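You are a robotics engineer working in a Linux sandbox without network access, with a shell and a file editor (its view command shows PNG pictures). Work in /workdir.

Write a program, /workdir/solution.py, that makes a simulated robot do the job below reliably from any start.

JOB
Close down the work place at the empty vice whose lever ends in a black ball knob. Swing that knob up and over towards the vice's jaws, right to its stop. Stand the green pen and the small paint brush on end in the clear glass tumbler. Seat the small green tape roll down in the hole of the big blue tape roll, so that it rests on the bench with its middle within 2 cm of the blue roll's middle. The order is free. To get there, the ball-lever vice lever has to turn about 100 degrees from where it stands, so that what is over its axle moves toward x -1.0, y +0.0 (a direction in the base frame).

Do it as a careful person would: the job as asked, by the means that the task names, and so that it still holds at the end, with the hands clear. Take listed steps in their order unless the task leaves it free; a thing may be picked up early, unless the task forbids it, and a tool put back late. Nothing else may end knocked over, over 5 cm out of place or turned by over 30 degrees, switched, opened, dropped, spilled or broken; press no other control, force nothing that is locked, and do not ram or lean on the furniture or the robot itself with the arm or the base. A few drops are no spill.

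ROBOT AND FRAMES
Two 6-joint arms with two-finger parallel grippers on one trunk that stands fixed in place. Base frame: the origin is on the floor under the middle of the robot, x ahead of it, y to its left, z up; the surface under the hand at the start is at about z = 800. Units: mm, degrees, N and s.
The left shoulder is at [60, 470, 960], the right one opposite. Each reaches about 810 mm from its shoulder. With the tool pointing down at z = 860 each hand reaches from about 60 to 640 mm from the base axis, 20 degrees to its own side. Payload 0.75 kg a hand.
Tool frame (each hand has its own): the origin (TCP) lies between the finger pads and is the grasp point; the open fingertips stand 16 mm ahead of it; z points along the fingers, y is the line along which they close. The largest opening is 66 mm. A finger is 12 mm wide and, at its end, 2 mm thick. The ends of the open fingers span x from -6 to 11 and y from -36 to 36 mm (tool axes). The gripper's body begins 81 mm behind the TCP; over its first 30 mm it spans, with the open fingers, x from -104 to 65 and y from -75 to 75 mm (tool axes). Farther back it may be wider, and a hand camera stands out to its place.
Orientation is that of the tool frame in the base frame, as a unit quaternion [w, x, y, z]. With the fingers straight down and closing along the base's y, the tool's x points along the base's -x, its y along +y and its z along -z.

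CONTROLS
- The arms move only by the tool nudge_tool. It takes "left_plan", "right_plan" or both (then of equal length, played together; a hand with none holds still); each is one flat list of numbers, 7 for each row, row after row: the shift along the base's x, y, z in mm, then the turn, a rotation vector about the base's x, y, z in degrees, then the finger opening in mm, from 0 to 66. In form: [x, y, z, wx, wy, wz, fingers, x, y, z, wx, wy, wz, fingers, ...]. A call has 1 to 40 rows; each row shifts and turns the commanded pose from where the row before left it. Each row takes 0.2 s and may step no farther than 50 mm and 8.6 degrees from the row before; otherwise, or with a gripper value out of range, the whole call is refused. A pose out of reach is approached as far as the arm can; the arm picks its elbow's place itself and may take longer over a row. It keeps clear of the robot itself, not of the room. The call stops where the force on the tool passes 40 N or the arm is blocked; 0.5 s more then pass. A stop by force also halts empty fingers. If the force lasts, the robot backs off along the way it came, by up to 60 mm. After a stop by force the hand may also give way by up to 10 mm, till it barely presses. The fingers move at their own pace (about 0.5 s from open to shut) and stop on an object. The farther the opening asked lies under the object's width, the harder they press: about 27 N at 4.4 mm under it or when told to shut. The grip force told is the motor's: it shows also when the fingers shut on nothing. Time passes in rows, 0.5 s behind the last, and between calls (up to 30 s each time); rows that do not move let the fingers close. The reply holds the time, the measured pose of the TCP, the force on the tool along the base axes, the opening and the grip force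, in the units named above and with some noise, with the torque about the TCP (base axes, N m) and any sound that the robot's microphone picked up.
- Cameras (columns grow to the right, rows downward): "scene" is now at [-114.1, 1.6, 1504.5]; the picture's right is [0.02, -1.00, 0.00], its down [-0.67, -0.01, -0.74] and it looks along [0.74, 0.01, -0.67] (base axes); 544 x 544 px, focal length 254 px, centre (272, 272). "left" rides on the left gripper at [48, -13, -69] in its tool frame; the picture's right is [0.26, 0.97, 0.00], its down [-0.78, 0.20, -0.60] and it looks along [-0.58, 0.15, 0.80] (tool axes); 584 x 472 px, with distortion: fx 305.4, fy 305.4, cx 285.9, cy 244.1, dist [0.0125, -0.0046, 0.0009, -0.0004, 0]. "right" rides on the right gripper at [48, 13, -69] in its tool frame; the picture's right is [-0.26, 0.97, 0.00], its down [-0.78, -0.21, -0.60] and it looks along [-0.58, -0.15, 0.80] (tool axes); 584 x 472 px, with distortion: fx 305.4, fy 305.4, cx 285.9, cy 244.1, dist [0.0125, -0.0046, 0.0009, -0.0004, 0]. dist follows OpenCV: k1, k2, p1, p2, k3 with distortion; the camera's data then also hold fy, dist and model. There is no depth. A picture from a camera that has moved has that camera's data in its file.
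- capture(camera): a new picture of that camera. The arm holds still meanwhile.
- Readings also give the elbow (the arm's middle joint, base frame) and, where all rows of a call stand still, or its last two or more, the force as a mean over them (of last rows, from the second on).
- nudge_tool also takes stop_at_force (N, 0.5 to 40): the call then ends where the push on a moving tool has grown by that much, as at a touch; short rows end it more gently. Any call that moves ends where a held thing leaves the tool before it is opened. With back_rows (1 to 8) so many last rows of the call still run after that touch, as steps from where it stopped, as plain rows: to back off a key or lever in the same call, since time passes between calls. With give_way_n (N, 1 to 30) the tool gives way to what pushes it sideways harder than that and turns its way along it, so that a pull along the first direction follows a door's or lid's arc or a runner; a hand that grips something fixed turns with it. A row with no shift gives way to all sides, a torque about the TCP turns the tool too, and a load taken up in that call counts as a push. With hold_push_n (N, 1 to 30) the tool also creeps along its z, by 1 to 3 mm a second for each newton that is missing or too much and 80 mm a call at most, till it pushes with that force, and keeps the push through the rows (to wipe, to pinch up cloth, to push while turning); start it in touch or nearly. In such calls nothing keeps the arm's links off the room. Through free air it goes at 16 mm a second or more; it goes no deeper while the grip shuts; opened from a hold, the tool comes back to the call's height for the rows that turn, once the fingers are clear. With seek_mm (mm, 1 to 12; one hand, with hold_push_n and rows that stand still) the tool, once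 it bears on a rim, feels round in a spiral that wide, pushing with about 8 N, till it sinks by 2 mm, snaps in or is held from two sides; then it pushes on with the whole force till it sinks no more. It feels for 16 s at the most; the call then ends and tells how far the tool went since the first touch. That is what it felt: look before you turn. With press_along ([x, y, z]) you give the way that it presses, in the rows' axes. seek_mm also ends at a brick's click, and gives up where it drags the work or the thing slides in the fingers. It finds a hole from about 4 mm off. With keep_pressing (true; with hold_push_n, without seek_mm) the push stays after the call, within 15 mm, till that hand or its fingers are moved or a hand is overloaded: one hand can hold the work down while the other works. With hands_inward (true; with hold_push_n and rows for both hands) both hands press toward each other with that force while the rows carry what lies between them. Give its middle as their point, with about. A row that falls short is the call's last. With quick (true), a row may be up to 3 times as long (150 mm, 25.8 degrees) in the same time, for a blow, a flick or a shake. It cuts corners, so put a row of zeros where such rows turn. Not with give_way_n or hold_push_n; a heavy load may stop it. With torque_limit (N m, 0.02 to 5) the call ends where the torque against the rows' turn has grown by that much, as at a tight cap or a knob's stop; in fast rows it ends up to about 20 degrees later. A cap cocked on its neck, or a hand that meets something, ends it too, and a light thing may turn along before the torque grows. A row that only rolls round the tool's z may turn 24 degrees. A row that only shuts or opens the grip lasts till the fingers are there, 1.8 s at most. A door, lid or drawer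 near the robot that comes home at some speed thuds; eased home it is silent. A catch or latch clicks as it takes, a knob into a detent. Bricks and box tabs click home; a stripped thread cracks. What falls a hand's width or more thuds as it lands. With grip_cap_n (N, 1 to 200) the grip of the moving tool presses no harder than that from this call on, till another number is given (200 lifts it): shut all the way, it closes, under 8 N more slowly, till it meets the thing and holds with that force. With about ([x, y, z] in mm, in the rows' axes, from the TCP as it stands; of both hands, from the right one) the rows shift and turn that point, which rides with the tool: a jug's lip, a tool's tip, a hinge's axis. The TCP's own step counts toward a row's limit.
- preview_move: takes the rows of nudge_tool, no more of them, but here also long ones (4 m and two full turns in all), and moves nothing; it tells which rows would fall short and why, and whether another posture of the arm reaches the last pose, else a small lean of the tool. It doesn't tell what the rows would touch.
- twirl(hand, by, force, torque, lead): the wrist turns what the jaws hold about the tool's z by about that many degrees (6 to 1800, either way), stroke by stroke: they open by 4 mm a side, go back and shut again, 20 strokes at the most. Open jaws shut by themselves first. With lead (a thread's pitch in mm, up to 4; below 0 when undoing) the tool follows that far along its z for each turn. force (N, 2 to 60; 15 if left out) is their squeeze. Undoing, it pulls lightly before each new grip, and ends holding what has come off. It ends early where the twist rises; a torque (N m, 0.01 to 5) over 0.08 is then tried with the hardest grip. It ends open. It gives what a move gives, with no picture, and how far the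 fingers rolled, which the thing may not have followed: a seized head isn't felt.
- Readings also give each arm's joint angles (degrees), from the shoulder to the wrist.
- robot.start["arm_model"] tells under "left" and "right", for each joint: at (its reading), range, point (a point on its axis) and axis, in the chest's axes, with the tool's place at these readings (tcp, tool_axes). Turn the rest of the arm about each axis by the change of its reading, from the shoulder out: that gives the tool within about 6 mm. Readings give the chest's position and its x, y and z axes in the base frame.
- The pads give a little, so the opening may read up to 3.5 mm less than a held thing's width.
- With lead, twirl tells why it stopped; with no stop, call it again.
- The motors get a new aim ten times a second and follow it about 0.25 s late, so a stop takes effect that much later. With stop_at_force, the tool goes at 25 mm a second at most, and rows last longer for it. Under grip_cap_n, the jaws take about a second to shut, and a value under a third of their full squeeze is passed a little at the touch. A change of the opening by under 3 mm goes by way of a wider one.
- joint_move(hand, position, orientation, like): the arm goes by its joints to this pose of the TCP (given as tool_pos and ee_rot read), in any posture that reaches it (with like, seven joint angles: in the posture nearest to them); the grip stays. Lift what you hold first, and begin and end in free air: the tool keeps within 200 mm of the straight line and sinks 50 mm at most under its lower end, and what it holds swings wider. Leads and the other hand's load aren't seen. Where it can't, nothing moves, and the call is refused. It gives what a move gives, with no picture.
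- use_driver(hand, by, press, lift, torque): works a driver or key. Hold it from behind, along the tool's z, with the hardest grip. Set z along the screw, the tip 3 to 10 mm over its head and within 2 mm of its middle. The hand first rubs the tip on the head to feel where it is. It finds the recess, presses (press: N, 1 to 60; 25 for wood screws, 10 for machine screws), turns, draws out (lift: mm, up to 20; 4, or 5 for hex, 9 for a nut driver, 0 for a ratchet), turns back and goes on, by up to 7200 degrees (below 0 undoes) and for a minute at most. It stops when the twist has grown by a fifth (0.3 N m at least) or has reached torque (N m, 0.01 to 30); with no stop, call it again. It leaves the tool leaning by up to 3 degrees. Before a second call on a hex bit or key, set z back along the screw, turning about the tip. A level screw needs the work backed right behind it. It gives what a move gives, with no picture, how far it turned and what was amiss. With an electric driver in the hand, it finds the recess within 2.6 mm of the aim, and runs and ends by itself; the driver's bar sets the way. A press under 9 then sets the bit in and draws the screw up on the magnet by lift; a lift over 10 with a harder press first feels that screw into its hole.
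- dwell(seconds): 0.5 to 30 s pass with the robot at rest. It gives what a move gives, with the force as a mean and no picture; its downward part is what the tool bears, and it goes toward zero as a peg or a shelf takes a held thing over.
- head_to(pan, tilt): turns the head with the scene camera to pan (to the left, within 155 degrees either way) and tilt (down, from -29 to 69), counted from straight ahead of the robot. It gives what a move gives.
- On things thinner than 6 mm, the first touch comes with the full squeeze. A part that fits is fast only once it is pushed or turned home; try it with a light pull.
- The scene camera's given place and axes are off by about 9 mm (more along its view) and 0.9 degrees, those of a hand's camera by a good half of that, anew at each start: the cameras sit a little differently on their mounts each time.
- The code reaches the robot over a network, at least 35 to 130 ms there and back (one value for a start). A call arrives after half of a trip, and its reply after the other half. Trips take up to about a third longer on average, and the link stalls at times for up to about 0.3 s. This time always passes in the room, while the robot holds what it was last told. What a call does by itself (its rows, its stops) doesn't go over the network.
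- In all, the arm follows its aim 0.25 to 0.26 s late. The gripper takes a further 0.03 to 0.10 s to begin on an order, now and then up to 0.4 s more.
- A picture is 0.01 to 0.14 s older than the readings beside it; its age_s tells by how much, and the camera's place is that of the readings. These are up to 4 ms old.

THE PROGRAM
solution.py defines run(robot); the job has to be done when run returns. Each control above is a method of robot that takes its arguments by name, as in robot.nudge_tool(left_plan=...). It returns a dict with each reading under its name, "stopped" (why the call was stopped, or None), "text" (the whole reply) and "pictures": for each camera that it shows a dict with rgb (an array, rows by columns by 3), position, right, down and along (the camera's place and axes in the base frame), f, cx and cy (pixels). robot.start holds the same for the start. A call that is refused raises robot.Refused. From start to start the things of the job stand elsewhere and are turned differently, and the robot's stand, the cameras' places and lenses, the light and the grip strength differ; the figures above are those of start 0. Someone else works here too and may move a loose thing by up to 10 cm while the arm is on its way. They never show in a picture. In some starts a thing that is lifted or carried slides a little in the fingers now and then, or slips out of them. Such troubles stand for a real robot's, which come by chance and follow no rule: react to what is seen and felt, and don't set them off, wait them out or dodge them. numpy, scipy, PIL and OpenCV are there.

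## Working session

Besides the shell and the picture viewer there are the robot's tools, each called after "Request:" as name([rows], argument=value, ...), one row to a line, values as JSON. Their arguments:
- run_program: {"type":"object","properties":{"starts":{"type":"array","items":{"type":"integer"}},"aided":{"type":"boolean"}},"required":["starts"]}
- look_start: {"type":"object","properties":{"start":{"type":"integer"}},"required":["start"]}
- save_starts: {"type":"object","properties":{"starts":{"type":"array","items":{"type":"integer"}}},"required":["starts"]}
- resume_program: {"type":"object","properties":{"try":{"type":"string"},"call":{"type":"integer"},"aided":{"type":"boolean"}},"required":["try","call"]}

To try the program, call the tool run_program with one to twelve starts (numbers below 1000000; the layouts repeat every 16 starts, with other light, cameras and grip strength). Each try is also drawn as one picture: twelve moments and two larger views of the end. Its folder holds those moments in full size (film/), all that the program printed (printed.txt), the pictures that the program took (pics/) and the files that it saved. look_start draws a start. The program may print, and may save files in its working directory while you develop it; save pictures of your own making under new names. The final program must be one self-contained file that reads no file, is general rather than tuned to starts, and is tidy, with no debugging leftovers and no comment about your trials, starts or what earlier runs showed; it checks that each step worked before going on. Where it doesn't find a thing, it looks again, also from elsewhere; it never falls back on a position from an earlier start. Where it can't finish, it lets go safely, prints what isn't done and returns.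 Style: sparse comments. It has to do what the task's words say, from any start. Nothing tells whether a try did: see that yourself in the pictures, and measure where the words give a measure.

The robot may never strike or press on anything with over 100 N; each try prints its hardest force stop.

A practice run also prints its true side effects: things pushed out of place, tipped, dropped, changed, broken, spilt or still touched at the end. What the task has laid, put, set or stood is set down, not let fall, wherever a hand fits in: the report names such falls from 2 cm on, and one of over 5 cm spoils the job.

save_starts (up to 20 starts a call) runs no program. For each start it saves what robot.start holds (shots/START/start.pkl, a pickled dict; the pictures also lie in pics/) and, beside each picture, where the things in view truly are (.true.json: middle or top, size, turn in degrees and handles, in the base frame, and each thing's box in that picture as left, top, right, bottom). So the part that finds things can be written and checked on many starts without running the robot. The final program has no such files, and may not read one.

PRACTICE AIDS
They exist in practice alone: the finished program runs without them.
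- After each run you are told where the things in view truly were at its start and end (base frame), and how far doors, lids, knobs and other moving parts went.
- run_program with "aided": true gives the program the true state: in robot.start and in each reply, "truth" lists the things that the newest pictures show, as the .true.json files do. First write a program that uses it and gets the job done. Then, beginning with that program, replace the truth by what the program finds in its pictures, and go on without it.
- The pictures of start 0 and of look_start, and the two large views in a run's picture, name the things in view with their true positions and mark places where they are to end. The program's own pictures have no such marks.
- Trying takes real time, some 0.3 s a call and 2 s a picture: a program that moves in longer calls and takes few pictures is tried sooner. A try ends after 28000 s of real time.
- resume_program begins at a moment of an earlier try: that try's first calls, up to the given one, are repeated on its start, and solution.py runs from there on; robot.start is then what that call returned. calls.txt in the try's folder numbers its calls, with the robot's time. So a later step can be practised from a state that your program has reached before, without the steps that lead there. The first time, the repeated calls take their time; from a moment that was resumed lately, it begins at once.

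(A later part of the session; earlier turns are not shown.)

View /workdir/dev/m0.png

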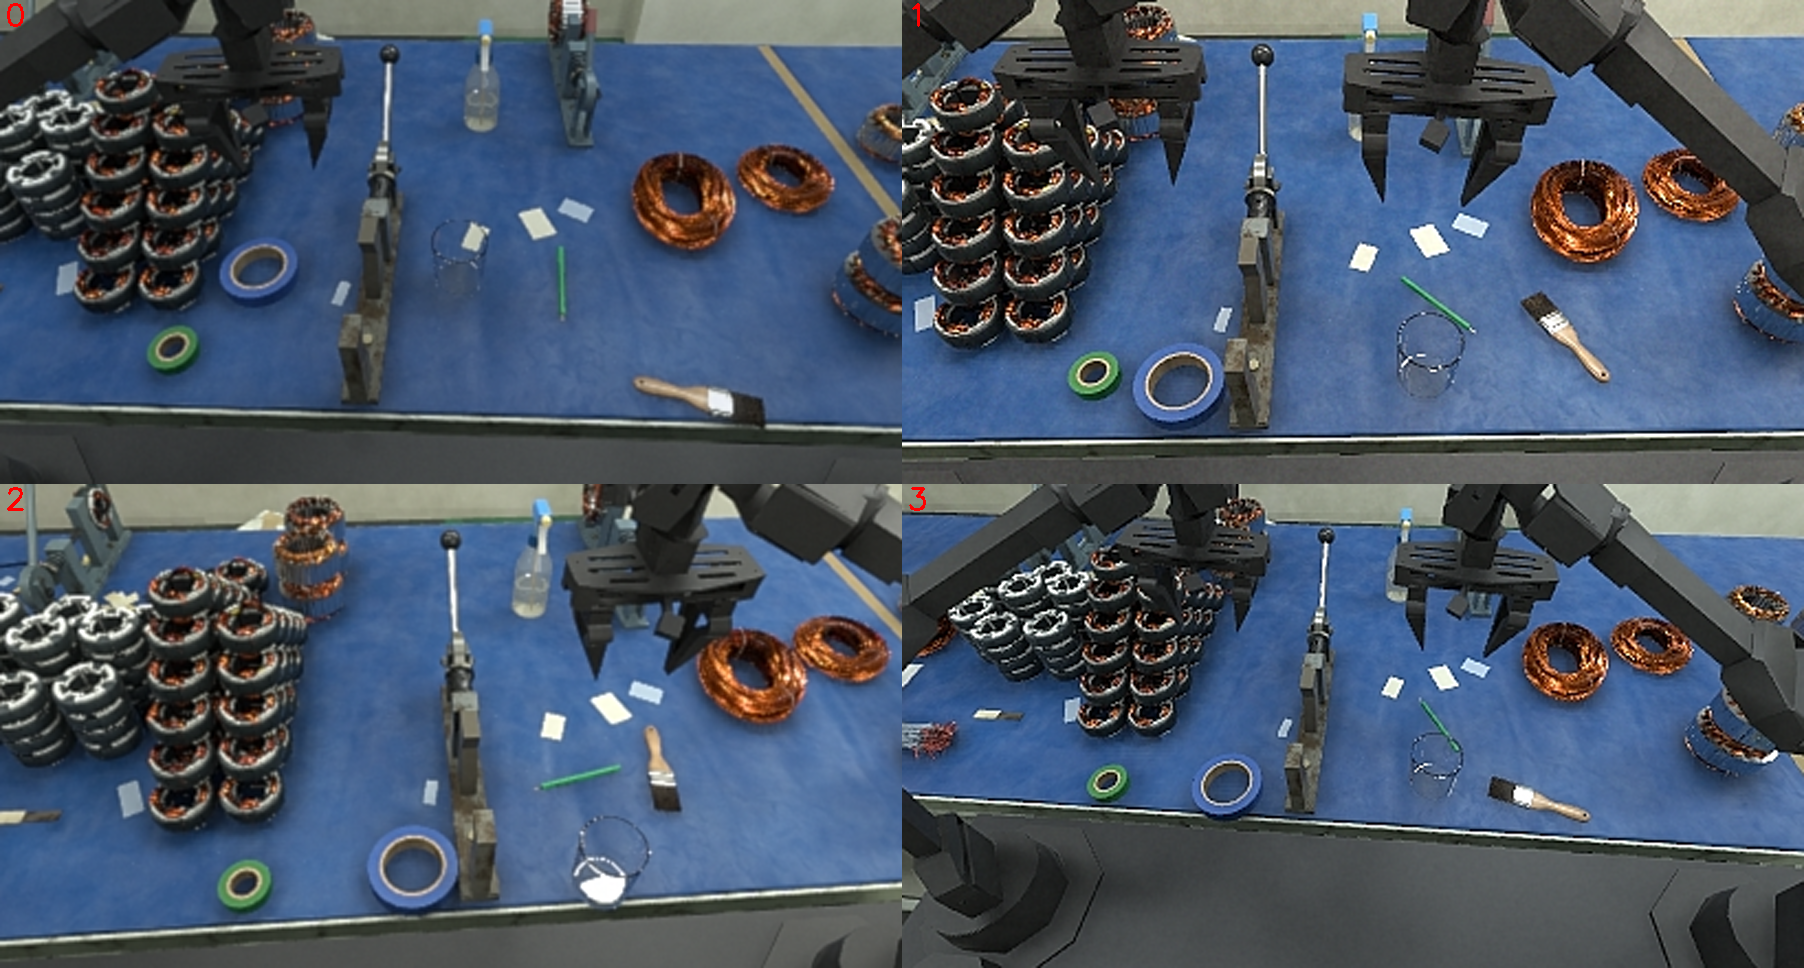

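View /workdir/dev/m1.png

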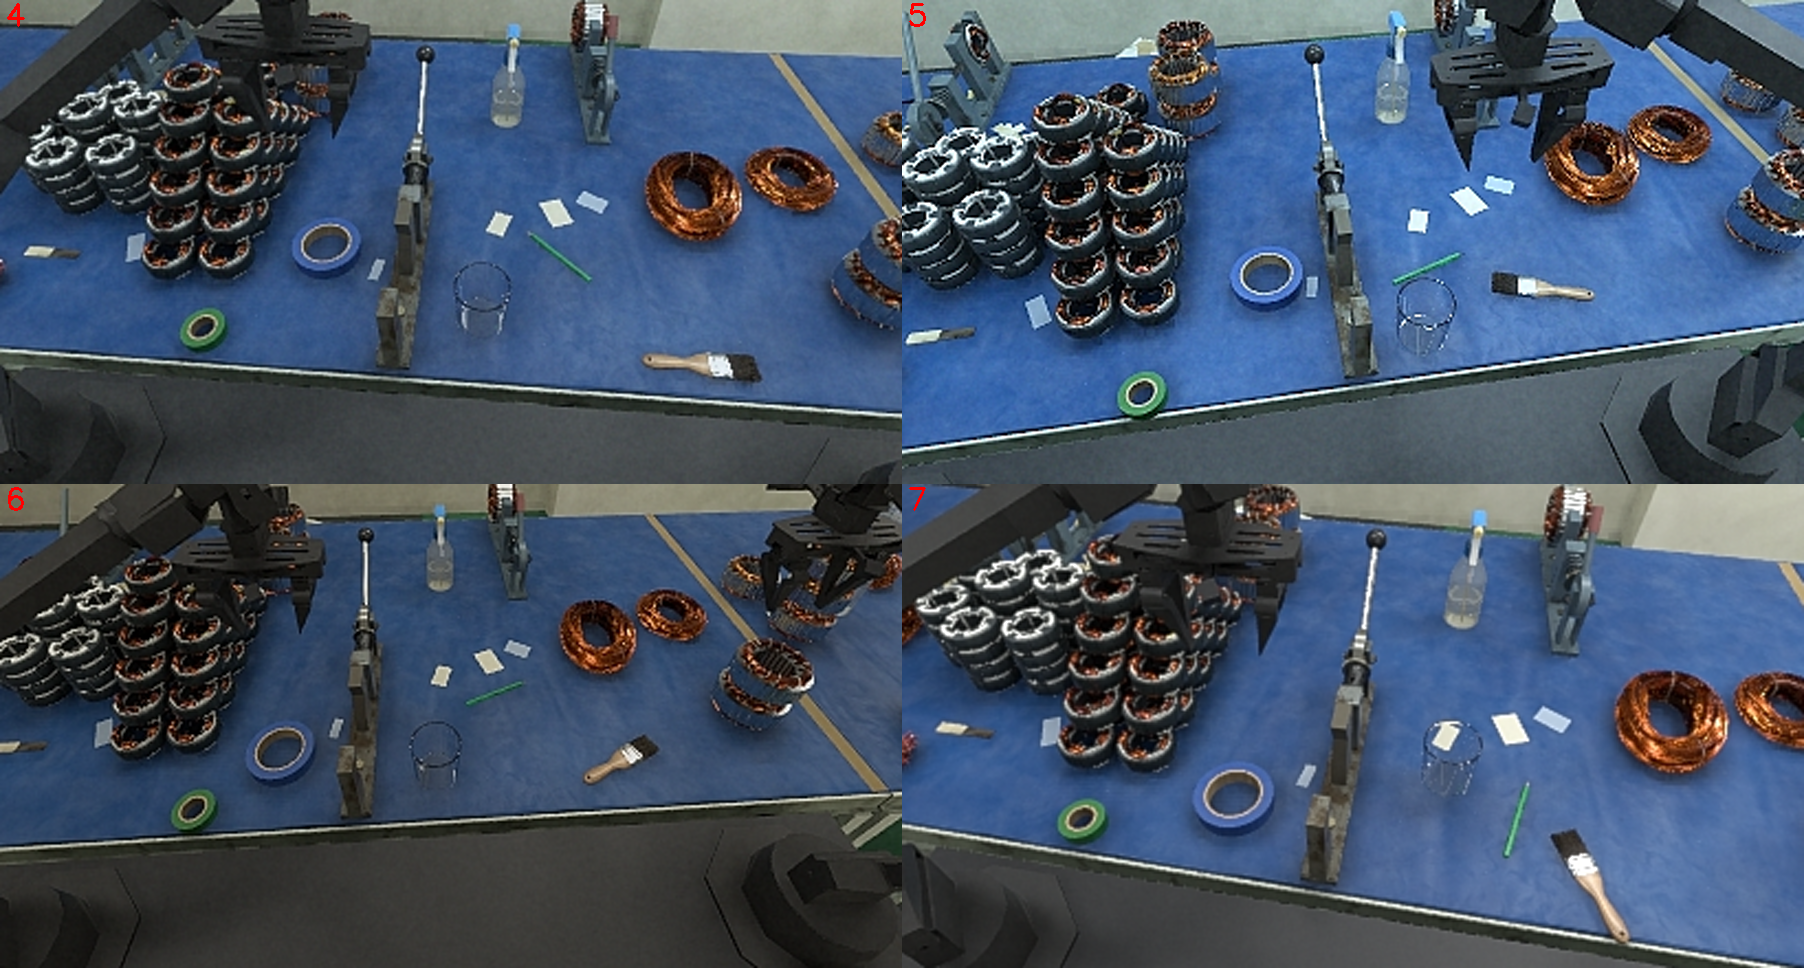

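View /workdir/dev/m2.png

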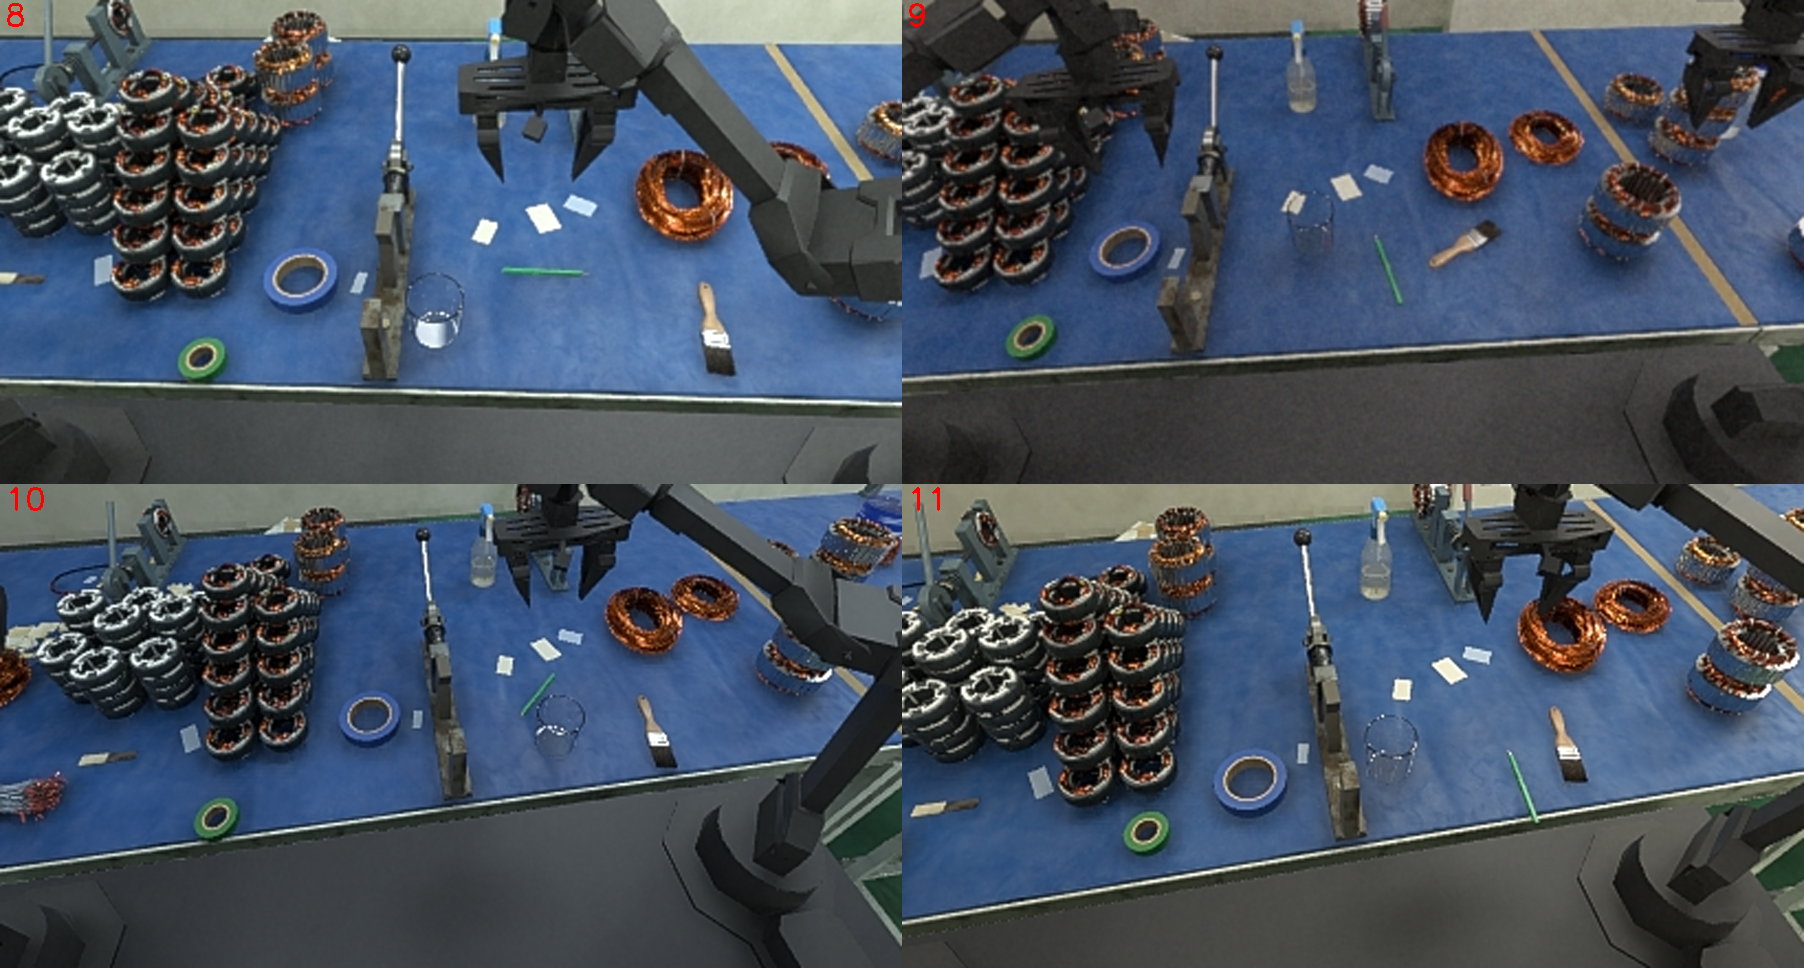

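View /workdir/dev/m3.png

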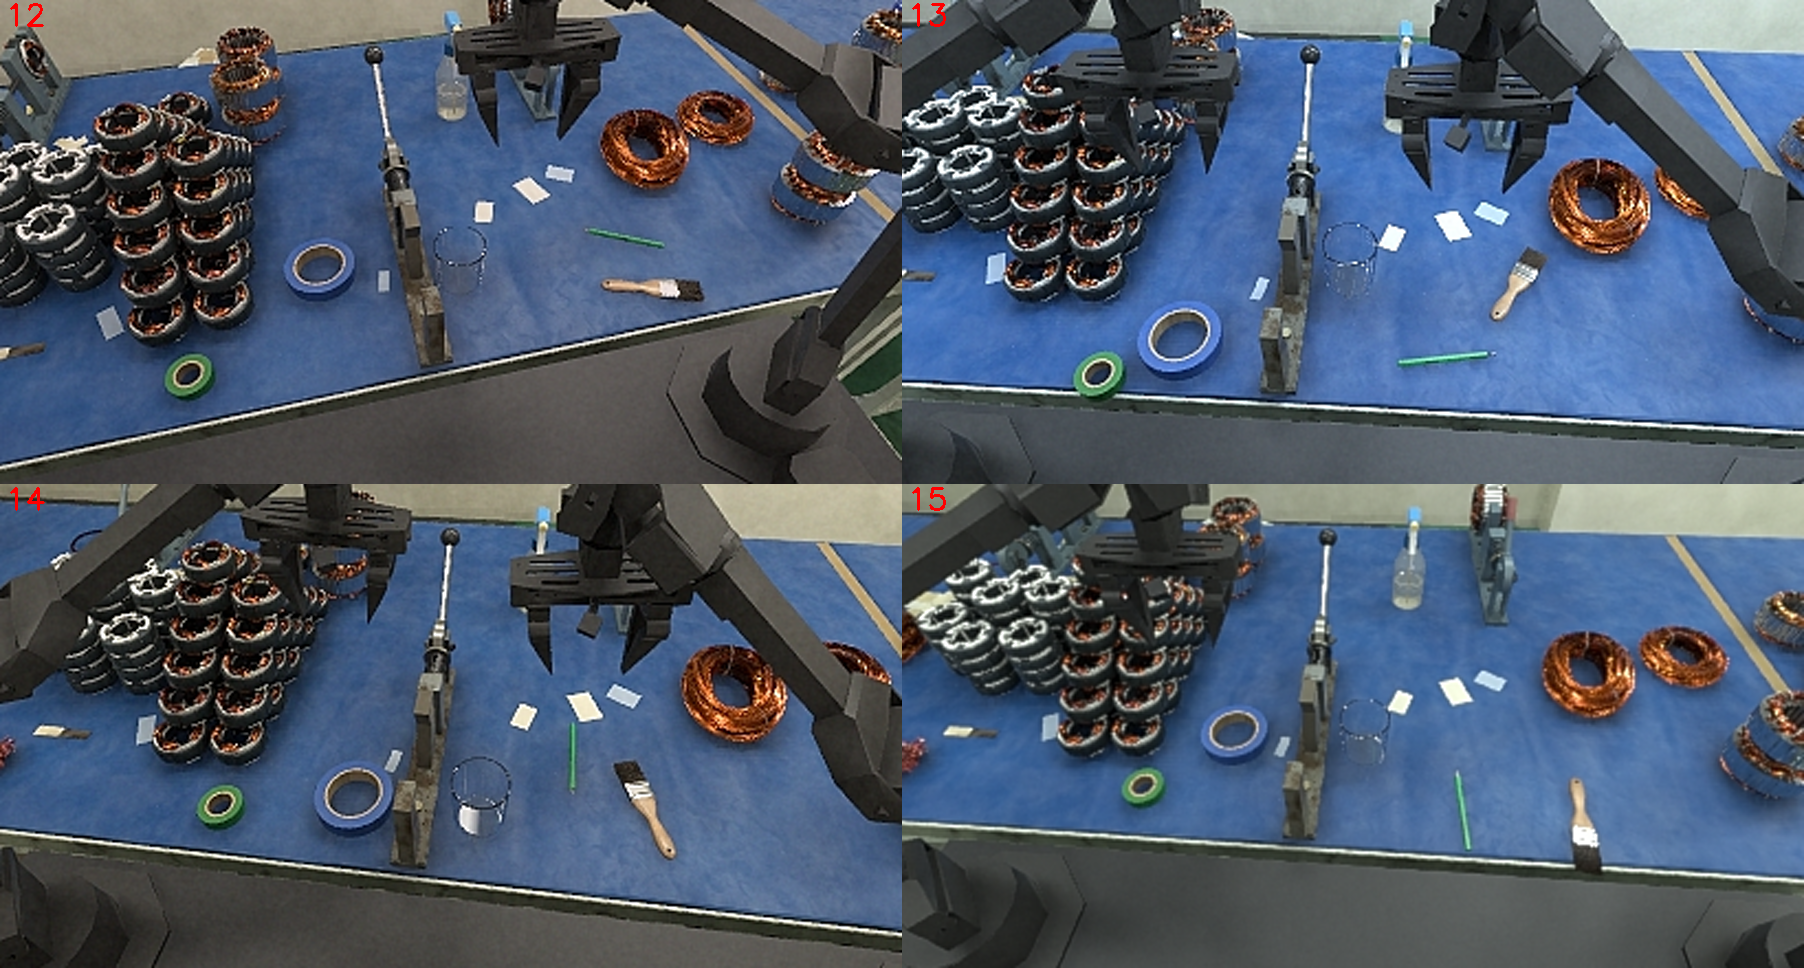

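```bash
cd /workdir; cat > solution.py <<'E'
import numpy as np, pickle, time
def run(robot):
    print([a for a in dir(robot) if not a.startswith('_')])
    print(robot.start.keys())
    def show(r):
        print(r['text']); print([k for k in r], list(r['pictures']) if r.get('pictures') else None); print('=====')
    t=time.time()
    r=robot.nudge_tool(right_plan=[0,30,-10,0,0,0,66]*5); show(r); print(time.time()-t); t=time.time()
    r=robot.nudge_tool(right_plan=[0,0,0,0,0,0,66]*2); show(r); print(time.time()-t); t=time.time()
    r=robot.capture(camera='right'); show(r); print(time.time()-t); t=time.time()
    print(r.get('truth'))
    r=robot.dwell(seconds=1); show(r); print(time.time()-t); t=time.time()
    r=robot.preview_move(right_plan=[400,100,0,0,0,0,66]); show(r); print(r); print(time.time()-t); t=time.time()
    r=robot.head_to(pan=0,tilt=55); show(r); print(time.time()-t); t=time.time()
    r=robot.joint_move(hand='right',position=[300,-300,1050],orientation=[0,0,1,0]); show(r); print(time.time()-t); t=time.time()
    r=robot.nudge_tool(right_plan=[0,0,0,0,0,0,0]); show(r); print(time.time()-t); t=time.time()
    r=robot.nudge_tool(left_plan=[0,0,0,0,0,0,0]); show(r); print(time.time()-t); t=time.time()
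    r=robot.capture(camera='scene'); show(r); print(time.time()-t); t=time.time()
    pickle.dump(r,open('x.pkl','wb'))
E
```

```text
(no output)
```

Request:
run_program(starts=[0], aided=true)

```text
start 0: the program ran to its end; ended at 9 s after 10 calls; force stops 0; side effects: none; picture: runs/003_start0/film.png
truly, at the start (base frame, mm): ball-lever vice lever middle [620.0, 113.0, 924.0], turned to 100.0 degrees (shut 0.0, open 100.0); green pen middle [420.0, -163.0, 804.0], turned 174.0 degrees; tumbler middle [423.0, -9.0, 846.0], turned 10.0 degrees; paint brush middle [245.0, -313.0, 806.0], turned -104.0 degrees; insulating tape middle [290.0, 371.0, 809.0], turned -49.0 degrees; slotted stator middle [391.0, -610.0, 908.0], turned -117.0 degrees; ball-lever vice jaw middle [433.0, 113.0, 879.0], slid to -12.0 (shut -14.0, open 2.0); insulation slip middle [394.0, 165.0, 800.0], turned 170.0 degrees; slotted stator middle [395.0, -610.0, 836.0], turned -170.0 degrees; masking tape middle [422.0, 290.0, 812.0], turned -180.0 degrees; wound stator middle [478.0, 408.0, 898.0], turned -179.0 degrees; wound stator middle [522.0, 409.0, 935.0], turned 91.0 degrees; wound stator middle [566.0, 408.0, 972.0], turned -90.0 degrees; wound stator middle [434.0, 409.0, 861.0], turned 179.0 degrees; wound stator middle [390.0, 408.0, 824.0], turned -89.0 degrees; wound stator middle [522.0, 409.0, 861.0], turned 178.0 degrees
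truly, at the end (base frame, mm): ball-lever vice lever middle [620.0, 113.0, 924.0], turned to 100.0 degrees (shut 0.0, open 100.0); green pen middle [420.0, -163.0, 804.0], turned 174.0 degrees; tumbler middle [423.0, -9.0, 846.0], turned 10.0 degrees; paint brush middle [245.0, -313.0, 806.0], turned -104.0 degrees; insulating tape middle [290.0, 371.0, 809.0], turned -49.0 degrees; ball-lever vice jaw middle [433.0, 113.0, 879.0], slid to -12.0 (shut -14.0, open 2.0); slotted stator middle [391.0, -610.0, 908.0], turned -117.0 degrees; insulation slip middle [394.0, 165.0, 800.0], turned 170.0 degrees; copper coil hank middle [585.0, -380.0, 833.0], turned 175.0 degrees; masking tape middle [422.0, 290.0, 812.0], turned -180.0 degrees; insulation slip middle [575.0, -208.0, 800.0], turned -120.0 degrees; slotted stator middle [395.0, -610.0, 836.0], turned -170.0 degrees; wound stator middle [478.0, 408.0, 898.0], turned -179.0 degrees; wound stator middle [522.0, 409.0, 935.0], turned 91.0 degrees; insulation slip middle [543.0, -139.0, 800.0], turned -160.0 degrees; wound stator middle [566.0, 408.0, 972.0], turned -90.0 degrees
truly, parts that move: ball-lever vice lever turns from 0 (shut) to 100 (open) degrees: 100 at the start, 100 to 100 on the way, 100 at the end; ball-lever vice jaw slides from -14 (shut) to 2 (open) mm: -12 at the start, -12 to -12 on the way, -12 at the end
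ght_tool_pos: [300.1, -300.6, 1050.8]
right_ee_rot: [0.001, 0.0, 1.0, -0.002]
right_ft_force: [0.0, -1.5, 6.3]
right_mean force: [1.2, -0.27, 7.05]
right_wrist_torque: [-0.18, 0.32, 0.02]
right_opening: 0.0
right_gripper_force: 20.7
right_joint angles: [35.4, -12.2, 0.0, 105.1, -0.2, 87.2, 35.3]
right_elbow: [56.3, -473.1, 1266.0]
right joints allow a turn about the tool's z of: [140.0, -210.0]
chest position: [0.1, 0.1, 960.0]
chest axes: [[1.0, 0.0, 0.0], [0.0, 1.0, 0.0], [0.0, 0.0, 1.0]]
head pan, tilt: [0.0, 54.9]
['stopped', 'text', 'clock', 'left_tool_pos', 'left_ee_rot', 'left_ft_force', 'left_mean force', 'left_wrist_torque', 'left_opening', 'left_gripper_force', 'left_joint angles', 'left_elbow', 'right_tool_pos', 'right_ee_rot', 'right_ft_force', 'right_mean force', 'right_wrist_torque', 'right_opening', 'right_gripper_force', 'right_joint angles', 'right_elbow', "right joints allow a turn about the tool's z of", 'chest position', 'chest axes', 'head pan, tilt', 'truth', 'pictures'] None
=====
1.3551151752471924
clock: 9.0
left_tool_pos: [308.3, 174.8, 1148.8]
left_ee_rot: [-0.004, 0.001, 1.0, 0.003]
left_ft_force: [6.5, -5.2, 7.5]
left_mean force: [3.14, -3.08, 4.72]
left_wrist_torque: [0.29, 0.12, 0.04]
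left_opening: 0.0
left_gripper_force: 20.3
left_joint angles: [49.9, 8.9, 0.0, 61.4, 0.2, 110.3, 49.8]
left_elbow: [128.1, 390.0, 1247.1]
right_tool_pos: [300.0, -300.6, 1050.5]
right_ee_rot: [0.0, 0.0, 1.0, -0.002]
right_ft_force: [-0.3, -0.9, 5.0]
right_mean force: [0.2, -1.16, 6.08]
right_wrist_torque: [-0.13, 0.29, 0.0]
right_opening: 0.0
right_gripper_force: 20.8
right_joint angles: [35.4, -12.2, 0.0, 105.2, -0.2, 87.2, 35.3]
right_elbow: [56.3, -473.1, 1266.0]
left joints allow a turn about the tool's z of: [220.0, -120.0]
chest position: [0.1, 0.1, 960.0]
chest axes: [[1.0, 0.0, 0.0], [0.0, 1.0, 0.0], [0.0, 0.0, 1.0]]
head pan, tilt: [0.0, 54.9]
['stopped', 'text', 'clock', 'left_tool_pos', 'left_ee_rot', 'left_ft_force', 'left_mean force', 'left_wrist_torque', 'left_opening', 'left_gripper_force', 'left_joint angles', 'left_elbow', 'right_tool_pos', 'right_ee_rot', 'right_ft_force', 'right_mean force', 'right_wrist_torque', 'right_opening', 'right_gripper_force', 'right_joint angles', 'right_elbow', "left joints allow a turn about the tool's z of", 'chest position', 'chest axes', 'head pan, tilt', 'truth', 'pictures'] None
=====
1.2027339935302734
taken
['stopped', 'text', 'taken', 'truth', 'pictures'] ['scene']
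=====
1.0982136726379395
```

```bash
cd /workdir; ls -R runs/003_start0; cat runs/003_start0/calls.txt; grep -v -E "^(left_|chest|head)" runs/003_start0/printed.txt | cut -c1-600 | head -90
```

```text
runs/003_start0:
calls.txt
film
film.png
pics
printed.txt
solution.py
x.pkl

runs/003_start0/film:
00_0s.png
01_0s.png
02_6s.png
03_6s.png
04_6s.png
05_6s.png
06_9s.png
07_9s.png
08_9s.png
09_9s.png
10_9s.png
11_9s.png

runs/003_start0/pics:
000_left.json
000_left.png
000_right.json
000_right.png
000_scene.json
000_scene.png
003_right.json
003_right.png
011_scene.json
011_scene.png
1 1.6 s nudge_tool
2 2.6 s nudge_tool
3 2.7 s capture
4 4.3 s dwell
5 4.4 s preview_move
6 5.6 s head_to
7 6.6 s joint_move
8 7.8 s nudge_tool
9 9.0 s nudge_tool
10 9.1 s capture
['Refused', 'start']
dict_keys(['stopped', 'text', 'clock', 'left_tool_pos', 'left_ee_rot', 'left_ft_force', 'left_wrist_torque', 'left_opening', 'left_gripper_force', 'left_joint angles', 'left_elbow', 'right_tool_pos', 'right_ee_rot', 'right_ft_force', 'right_wrist_torque', 'right_opening', 'right_gripper_force', 'right_joint angles', 'right_elbow', 'chest position', 'chest axes', 'head pan, tilt', 'truth', 'pictures', 'arm_model'])
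clock: 1.6
right_tool_pos: [298.9, -323.0, 1112.2]
right_ee_rot: [0.001, 0.001, 1.0, -0.002]
right_ft_force: [1.1, 0.2, 7.6]
right_wrist_torque: [-0.26, 0.33, 0.01]
right_opening: 65.9
right_gripper_force: 0.0
right_joint angles: [31.8, -14.2, 0.0, 95.3, -0.2, 99.0, 31.8]
right_elbow: [47.0, -478.0, 1264.7]
right joints allow a turn about the tool's z of: [140.0, -200.0]
['stopped', 'text', 'clock', 'left_tool_pos', 'left_ee_rot', 'left_ft_force', 'left_wrist_torque', 'left_opening', 'left_gripper_force', 'left_joint angles', 'left_elbow', 'right_tool_pos', 'right_ee_rot', 'right_ft_force', 'right_wrist_torque', 'right_opening', 'right_gripper_force', 'right_joint angles', 'right_elbow', "right joints allow a turn about the tool's z of", 'chest position', 'chest axes', 'head pan, tilt', 'truth', 'pictures'] None
=====
2.351747512817383
clock: 2.6
right_tool_pos: [298.5, -321.5, 1111.4]
right_ee_rot: [0.0, 0.0, 1.0, -0.002]
right_ft_force: [0.6, -1.3, 7.7]
right_mean force: [0.78, -0.68, 7.21]
right_wrist_torque: [-0.2, 0.37, 0.08]
right_opening: 65.9
right_gripper_force: 0.1
right_joint angles: [32.0, -14.1, 0.0, 95.3, -0.2, 98.9, 32.0]
right_elbow: [47.0, -478.0, 1264.7]
right joints allow a turn about the tool's z of: [140.0, -200.0]
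['stopped', 'text', 'clock', 'left_tool_pos', 'left_ee_rot', 'left_ft_force', 'left_mean force', 'left_wrist_torque', 'left_opening', 'left_gripper_force', 'left_joint angles', 'left_elbow', 'right_tool_pos', 'right_ee_rot', 'right_ft_force', 'right_mean force', 'right_wrist_torque', 'right_opening', 'right_gripper_force', 'right_joint angles', 'right_elbow', "right joints allow a turn about the tool's z of", 'chest position', 'chest axes', 'head pan, tilt', 'truth', 'pictures'] None
=====
1.429835557937622
taken
['stopped', 'text', 'taken', 'truth', 'pictures'] ['right']
=====
1.451378345489502
[{'name': 'ball-lever vice lever', 'centre': [620.0, 113.0, 924.0], 'handles': [[698.0, 113.0, 978.0]], 'moves': 'turns', 'axis': [0.0, 1.0, 0.0], 'pivot': [573.0, 113.0, 889.0], 'now': 100.0, 'shut_open': [0.0, 100.0]}, {'name': 'green pen', 'centre': [420.0, -163.0, 804.0], 'size': [136.0, 9.0, 8.0], 'yaw': 174.0, 'tilt': 0, 'foot_top_z': [800.0, 808.0]}, {'name': 'tumbler', 'centre': [423.0, -9.0, 846.0], 'size': [80.0, 78.0, 92.0], 'yaw': 10.0, 'tilt': 0, 'foot_top_z': [800.0, 892.0]}, {'name': 'paint brush', 'centre': [245.0, -313.0, 806.0], 'size': [154.0, 36.0, 12.0], 'yaw': -104.0, 'ti
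clock: 4.3
right_tool_pos: [298.4, -321.5, 1110.9]
right_ee_rot: [0.0, 0.0, 1.0, -0.003]
right_ft_force: [0.6, -1.6, 6.2]
right_mean force: [0.46, -1.01, 5.97]
right_wrist_torque: [-0.2, 0.31, 0.05]
right_opening: 65.9
right_gripper_force: 0.1
right_joint angles: [32.0, -14.1, 0.0, 95.4, -0.2, 98.9, 32.0]
right_elbow: [47.0, -478.0, 1264.7]
['stopped', 'text', 'clock', 'left_tool_pos', 'left_ee_rot', 'left_ft_force', 'left_mean force', 'left_wrist_torque', 'left_opening', 'left_gripper_force', 'left_joint angles', 'left_elbow', 'right_tool_pos', 'right_ee_rot', 'right_ft_force', 'right_mean force', 'right_wrist_torque', 'right_opening', 'right_gripper_force', 'right_joint angles', 'right_elbow', 'chest position', 'chest axes', 'head pan, tilt', 'truth', 'pictures'] None
=====
2.273668050765991
right hand would fall short: row 1 (row 1: joint 5 at its end (1 is at the shoulder); short by 195.0 mm and 0.0 degrees; no clear posture reaches the last pose from here)
['stopped', 'text', 'right hand would fall short', 'truth', 'pictures'] None
=====
{'stopped': None, 'text': 'right hand would fall short: row 1 (row 1: joint 5 at its end (1 is at the shoulder); short by 195.0 mm and 0.0 degrees; no clear posture reaches the last pose from here)', 'right hand would fall short': 'row 1 (row 1: joint 5 at its end (1 is at the shoulder); short by 195.0 mm and 0.0 degrees; no clear posture reaches the last pose from here)', 'truth': [{'name': 'ball-lever vice lever', 'centre': [620.0, 113.0, 924.0], 'handles': [[698.0, 113.0, 978.0]], 'moves': 'turns', 'axis': [0.0, 1.0, 0.0], 'pivot': [573.0, 113.0, 889.0], 'now': 100.0, 'shut_open': [0.0, 100
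0.33325672149658203
clock: 5.6
right_tool_pos: [298.4, -321.5, 1110.7]
right_ee_rot: [-0.001, 0.0, 1.0, -0.003]
right_ft_force: [-0.6, -1.0, 5.5]
right_wrist_torque: [-0.19, 0.31, 0.06]
right_opening: 65.9
right_gripper_force: 0.1
right_joint angles: [32.1, -14.0, 0.0, 95.4, -0.2, 98.8, 32.0]
right_elbow: [47.0, -478.0, 1264.7]
['stopped', 'text', 'clock', 'left_tool_pos', 'left_ee_rot', 'left_ft_force', 'left_wrist_torque', 'left_opening', 'left_gripper_force', 'left_joint angles', 'left_elbow', 'right_tool_pos', 'right_ee_rot', 'right_ft_force', 'right_wrist_torque', 'right_opening', 'right_gripper_force', 'right_joint angles', 'right_elbow', 'chest position', 'chest axes', 'head pan, tilt', 'truth', 'pictures'] None
=====
1.6801209449768066
clock: 6.6
right_tool_pos: [300.3, -300.9, 1051.8]
right_ee_rot: [0.001, 0.001, 1.0, -0.002]
right_ft_force: [1.3, -0.5, 7.4]
right_wrist_torque: [-0.22, 0.34, 0.05]
right_opening: 65.9
right_gripper_force: 0.0
right_joint angles: [35.3, -12.3, 0.0, 105.0, -0.2, 87.4, 35.3]
right_elbow: [55.2, -473.0, 1266.1]
['stopped', 'text', 'clock', 'left_tool_pos', 'left_ee_rot', 'left_ft_force', 'left_wrist_torque', 'left_opening', 'left_gripper_force', 'left_joint angles', 'left_elbow', 'right_tool_pos', 'right_ee_rot', 'right_ft_force', 'right_wrist_torque', 'right_opening', 'right_gripper_force', 'right_joint angles', 'right_elbow', 'chest position', 'chest axes', 'head pan, tilt', 'truth', 'pictures'] None
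=====
1.8791556358337402
clock: 7.8
right_tool_pos: [300.1, -300.6, 1050.8]
right_ee_rot: [0.001, 0.0, 1.0, -0.002]
right_ft_force: [0.0, -1.5, 6.3]
right_mean force: [1.2, -0.27, 7.05]
right_wrist_torque: [-0.18, 0.32, 0.02]
right_opening: 0.0
right_gripper_force: 20.7
right_joint angles: [35.4, -12.2, 0.0, 105.1, -0.2, 87.2, 35.3]
right_elbow: [56.3, -473.1, 1266.0]
right joints allow a turn about the tool's z of: [140.0, -210.0]
['stopped', 'text', 'clock', 'left_tool_pos', 'left_ee_rot', 'left_ft_force', 'left_mean force', 'left_wrist_torque', 'left_opening', 'left_gripper_force', 'left_joint angles', 'left_elbow', 'right_tool_pos', 'right_ee_rot', 'right_ft_force', 'right_mean force', 'right_wrist_torque', 'right_opening', 'right_gripper_force', 'right_joint angles', 'right_elbow', "right joints allow a turn about the tool's z of", 'chest position', 'chest axes', 'head pan, tilt', 'truth', 'pictures'] None
=====
1.3551151752471924
```

View /workdir/runs/003_start0/film.png

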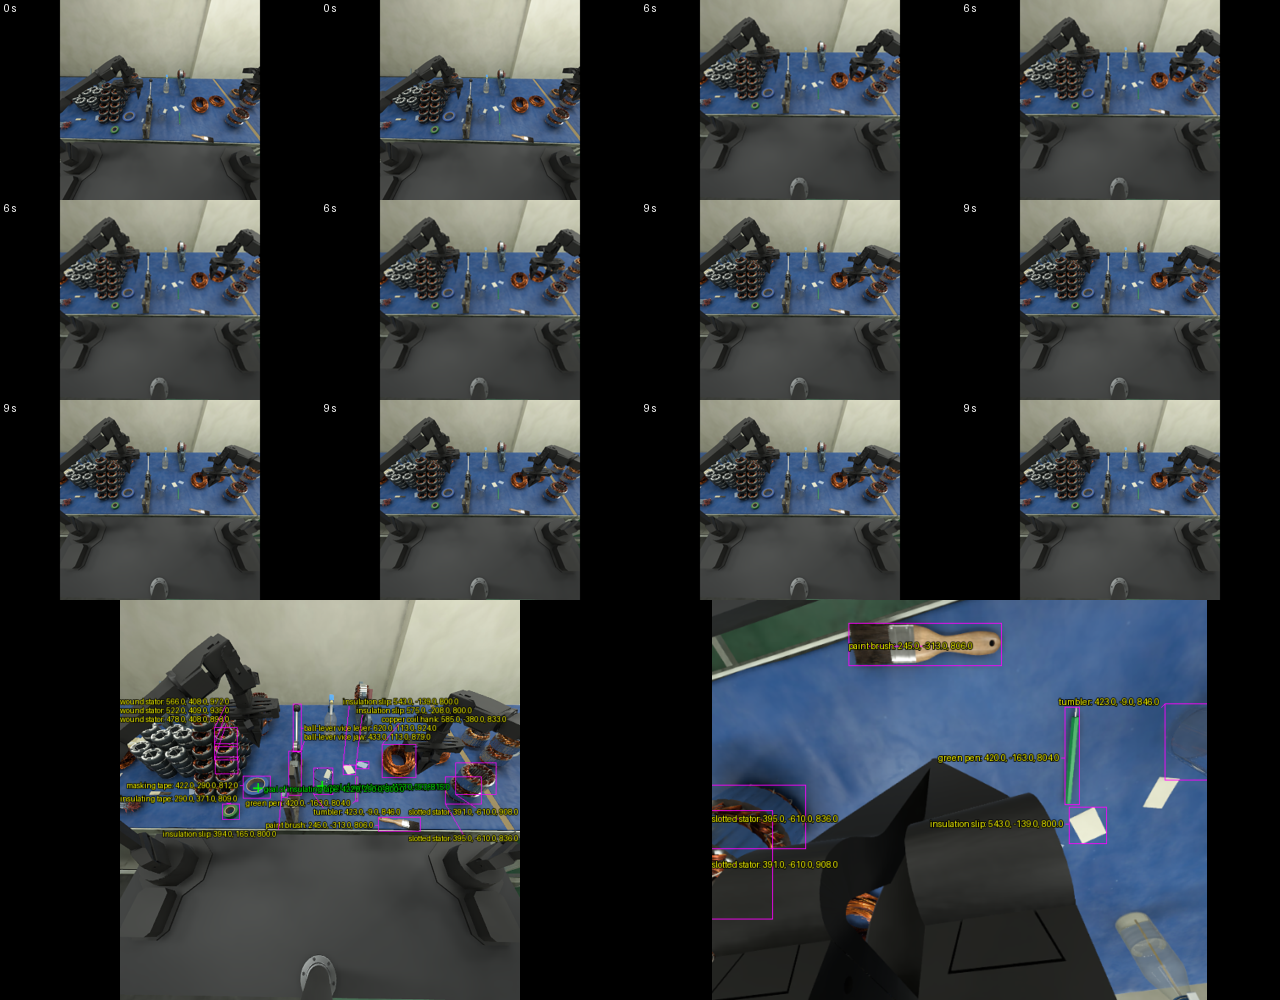

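```bash
cd /workdir; cat > dev/base0.py <<'E'
import numpy as np, pickle, time, cv2
from scipy.spatial.transform import Rotation as Rot
DOWN=np.array([[-1.,0,0],[0,1,0],[0,0,-1]])
def rv(v): return Rot.from_rotvec(np.radians(v)).as_matrix()
def q2R(q): return Rot.from_quat([q[1],q[2],q[3],q[0]]).as_matrix()
def ori(yaw=0,pitch=0,roll=0): return rv([0,0,yaw])@rv([0,-pitch,0])@DOWN@rv([0,0,roll])
class Arm:
    def __init__(s,robot,side):
        s.robot,s.side=robot,side; s.r=robot.start
        s.cp=np.array(s.r[side+'_tool_pos']); s.cR=q2R(s.r[side+'_ee_rot']); s.g=66
    @property
    def p(s): return np.array(s.r[s.side+'_tool_pos'])
    @property
    def R(s): return q2R(s.r[s.side+'_ee_rot'])
    def go(s,p,R,g=None,step=30,astep=7,hold=2,**kw):
        if g is not None: s.g=g
        d=np.array(p)-s.cp; w=np.degrees(Rot.from_matrix(R@s.cR.T).as_rotvec())
        n=int(max(1,np.ceil(np.linalg.norm(d)/step),np.ceil(np.linalg.norm(w)/astep)))
        rows=[list(d/n)+list(w/n)+[s.g]]*n+[[0]*6+[s.g]]*hold
        s.r=s.robot.nudge_tool(**{s.side+'_plan':[float(x) for r in rows for x in r]},**kw)
        s.cp=np.array(p,float); s.cR=R
        e=np.degrees(Rot.from_matrix(s.R@R.T).as_rotvec())
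        print(s.side,np.round(p),'err',np.round(s.p-s.cp,1),np.round(e,1),s.r['stopped'],s.r[s.side+'_joint angles'],s.r[s.side+'_ft_force'])
        return s.r
E
cat dev/base0.py > solution.py; cat >> solution.py <<'E'
def run(robot):
    log=[]
    L,Rr=Arm(robot,'left'),Arm(robot,'right')
    def snap(a):
        c=robot.capture(camera=a.side)
        log.append(dict(side=a.side,pic=c['pictures'][a.side],read={k:v for k,v in a.r.items() if k not in('pictures','text','truth')},cp=a.cp,cR=a.cR))
    def scene(pan,tilt):
        robot.head_to(pan=pan,tilt=tilt); c=robot.capture(camera='scene')
        log.append(dict(side='scene',pic=c['pictures']['scene']))
    L.go([260,480,1150],ori()); Rr.go([260,-480,1150],ori())
    for pt in [(0,45),(15,40),(-15,55),(0,60)]: scene(*pt)
    for p,o in [([260,-400,1100],(0,0)),([260,-300,1100],(0,0)),([260,-200,1100],(0,0)),([260,-100,1080],(0,0)),([340,-100,1050],(0,0)),([400,-150,1000],(0,0)),
                ([400,-150,930],(0,0)),([400,-150,930],(40,0)),([400,-150,930],(80,0)),([400,-150,930],(130,0)),([400,-150,930],(40,0)),([400,-150,930],(-30,0)),([400,-200,930],(-80,0)),
                ([400,-150,930],(0,0)),([330,-150,930],(0,0)),([400,-150,930],(0,0)),([400,-220,930],(0,0)),([400,-150,930],(0,0)),([400,-150,870],(0,0)),([400,-150,930],(0,0)),
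                ([400,-150,950],(45,20)),([400,-100,970],(45,40)),([400,-10,1000],(55,45)),([400,-10,1050],(55,20)),([330,-200,950],(45,-20)),([280,-300,900],(0,-20)),([280,-300,900],(0,20)),([260,-480,1150],(0,0))]:
        Rr.go(p,ori(*o)); snap(Rr)
    for p,o in [([260,400,1100],(0,0)),([260,300,1100],(0,0)),([260,200,1100],(0,0)),([340,200,1050],(0,0)),([300,300,1000],(0,0)),([290,370,930],(0,0)),([290,370,930],(-40,0)),([290,370,930],(40,0)),([290,370,870],(0,0)),
                ([290,300,950],(0,0)),([400,270,950],(0,0)),([400,270,950],(-40,0)),([400,200,1050],(-30,30)),([520,130,1080],(-30,50)),([620,113,1070],(-30,60)),([400,200,1100],(-30,30)),([260,480,1150],(0,0))]:
        L.go(p,ori(*o)); snap(L)
    pickle.dump(log,open('log.pkl','wb'))
E
```

```text
(no output)
```

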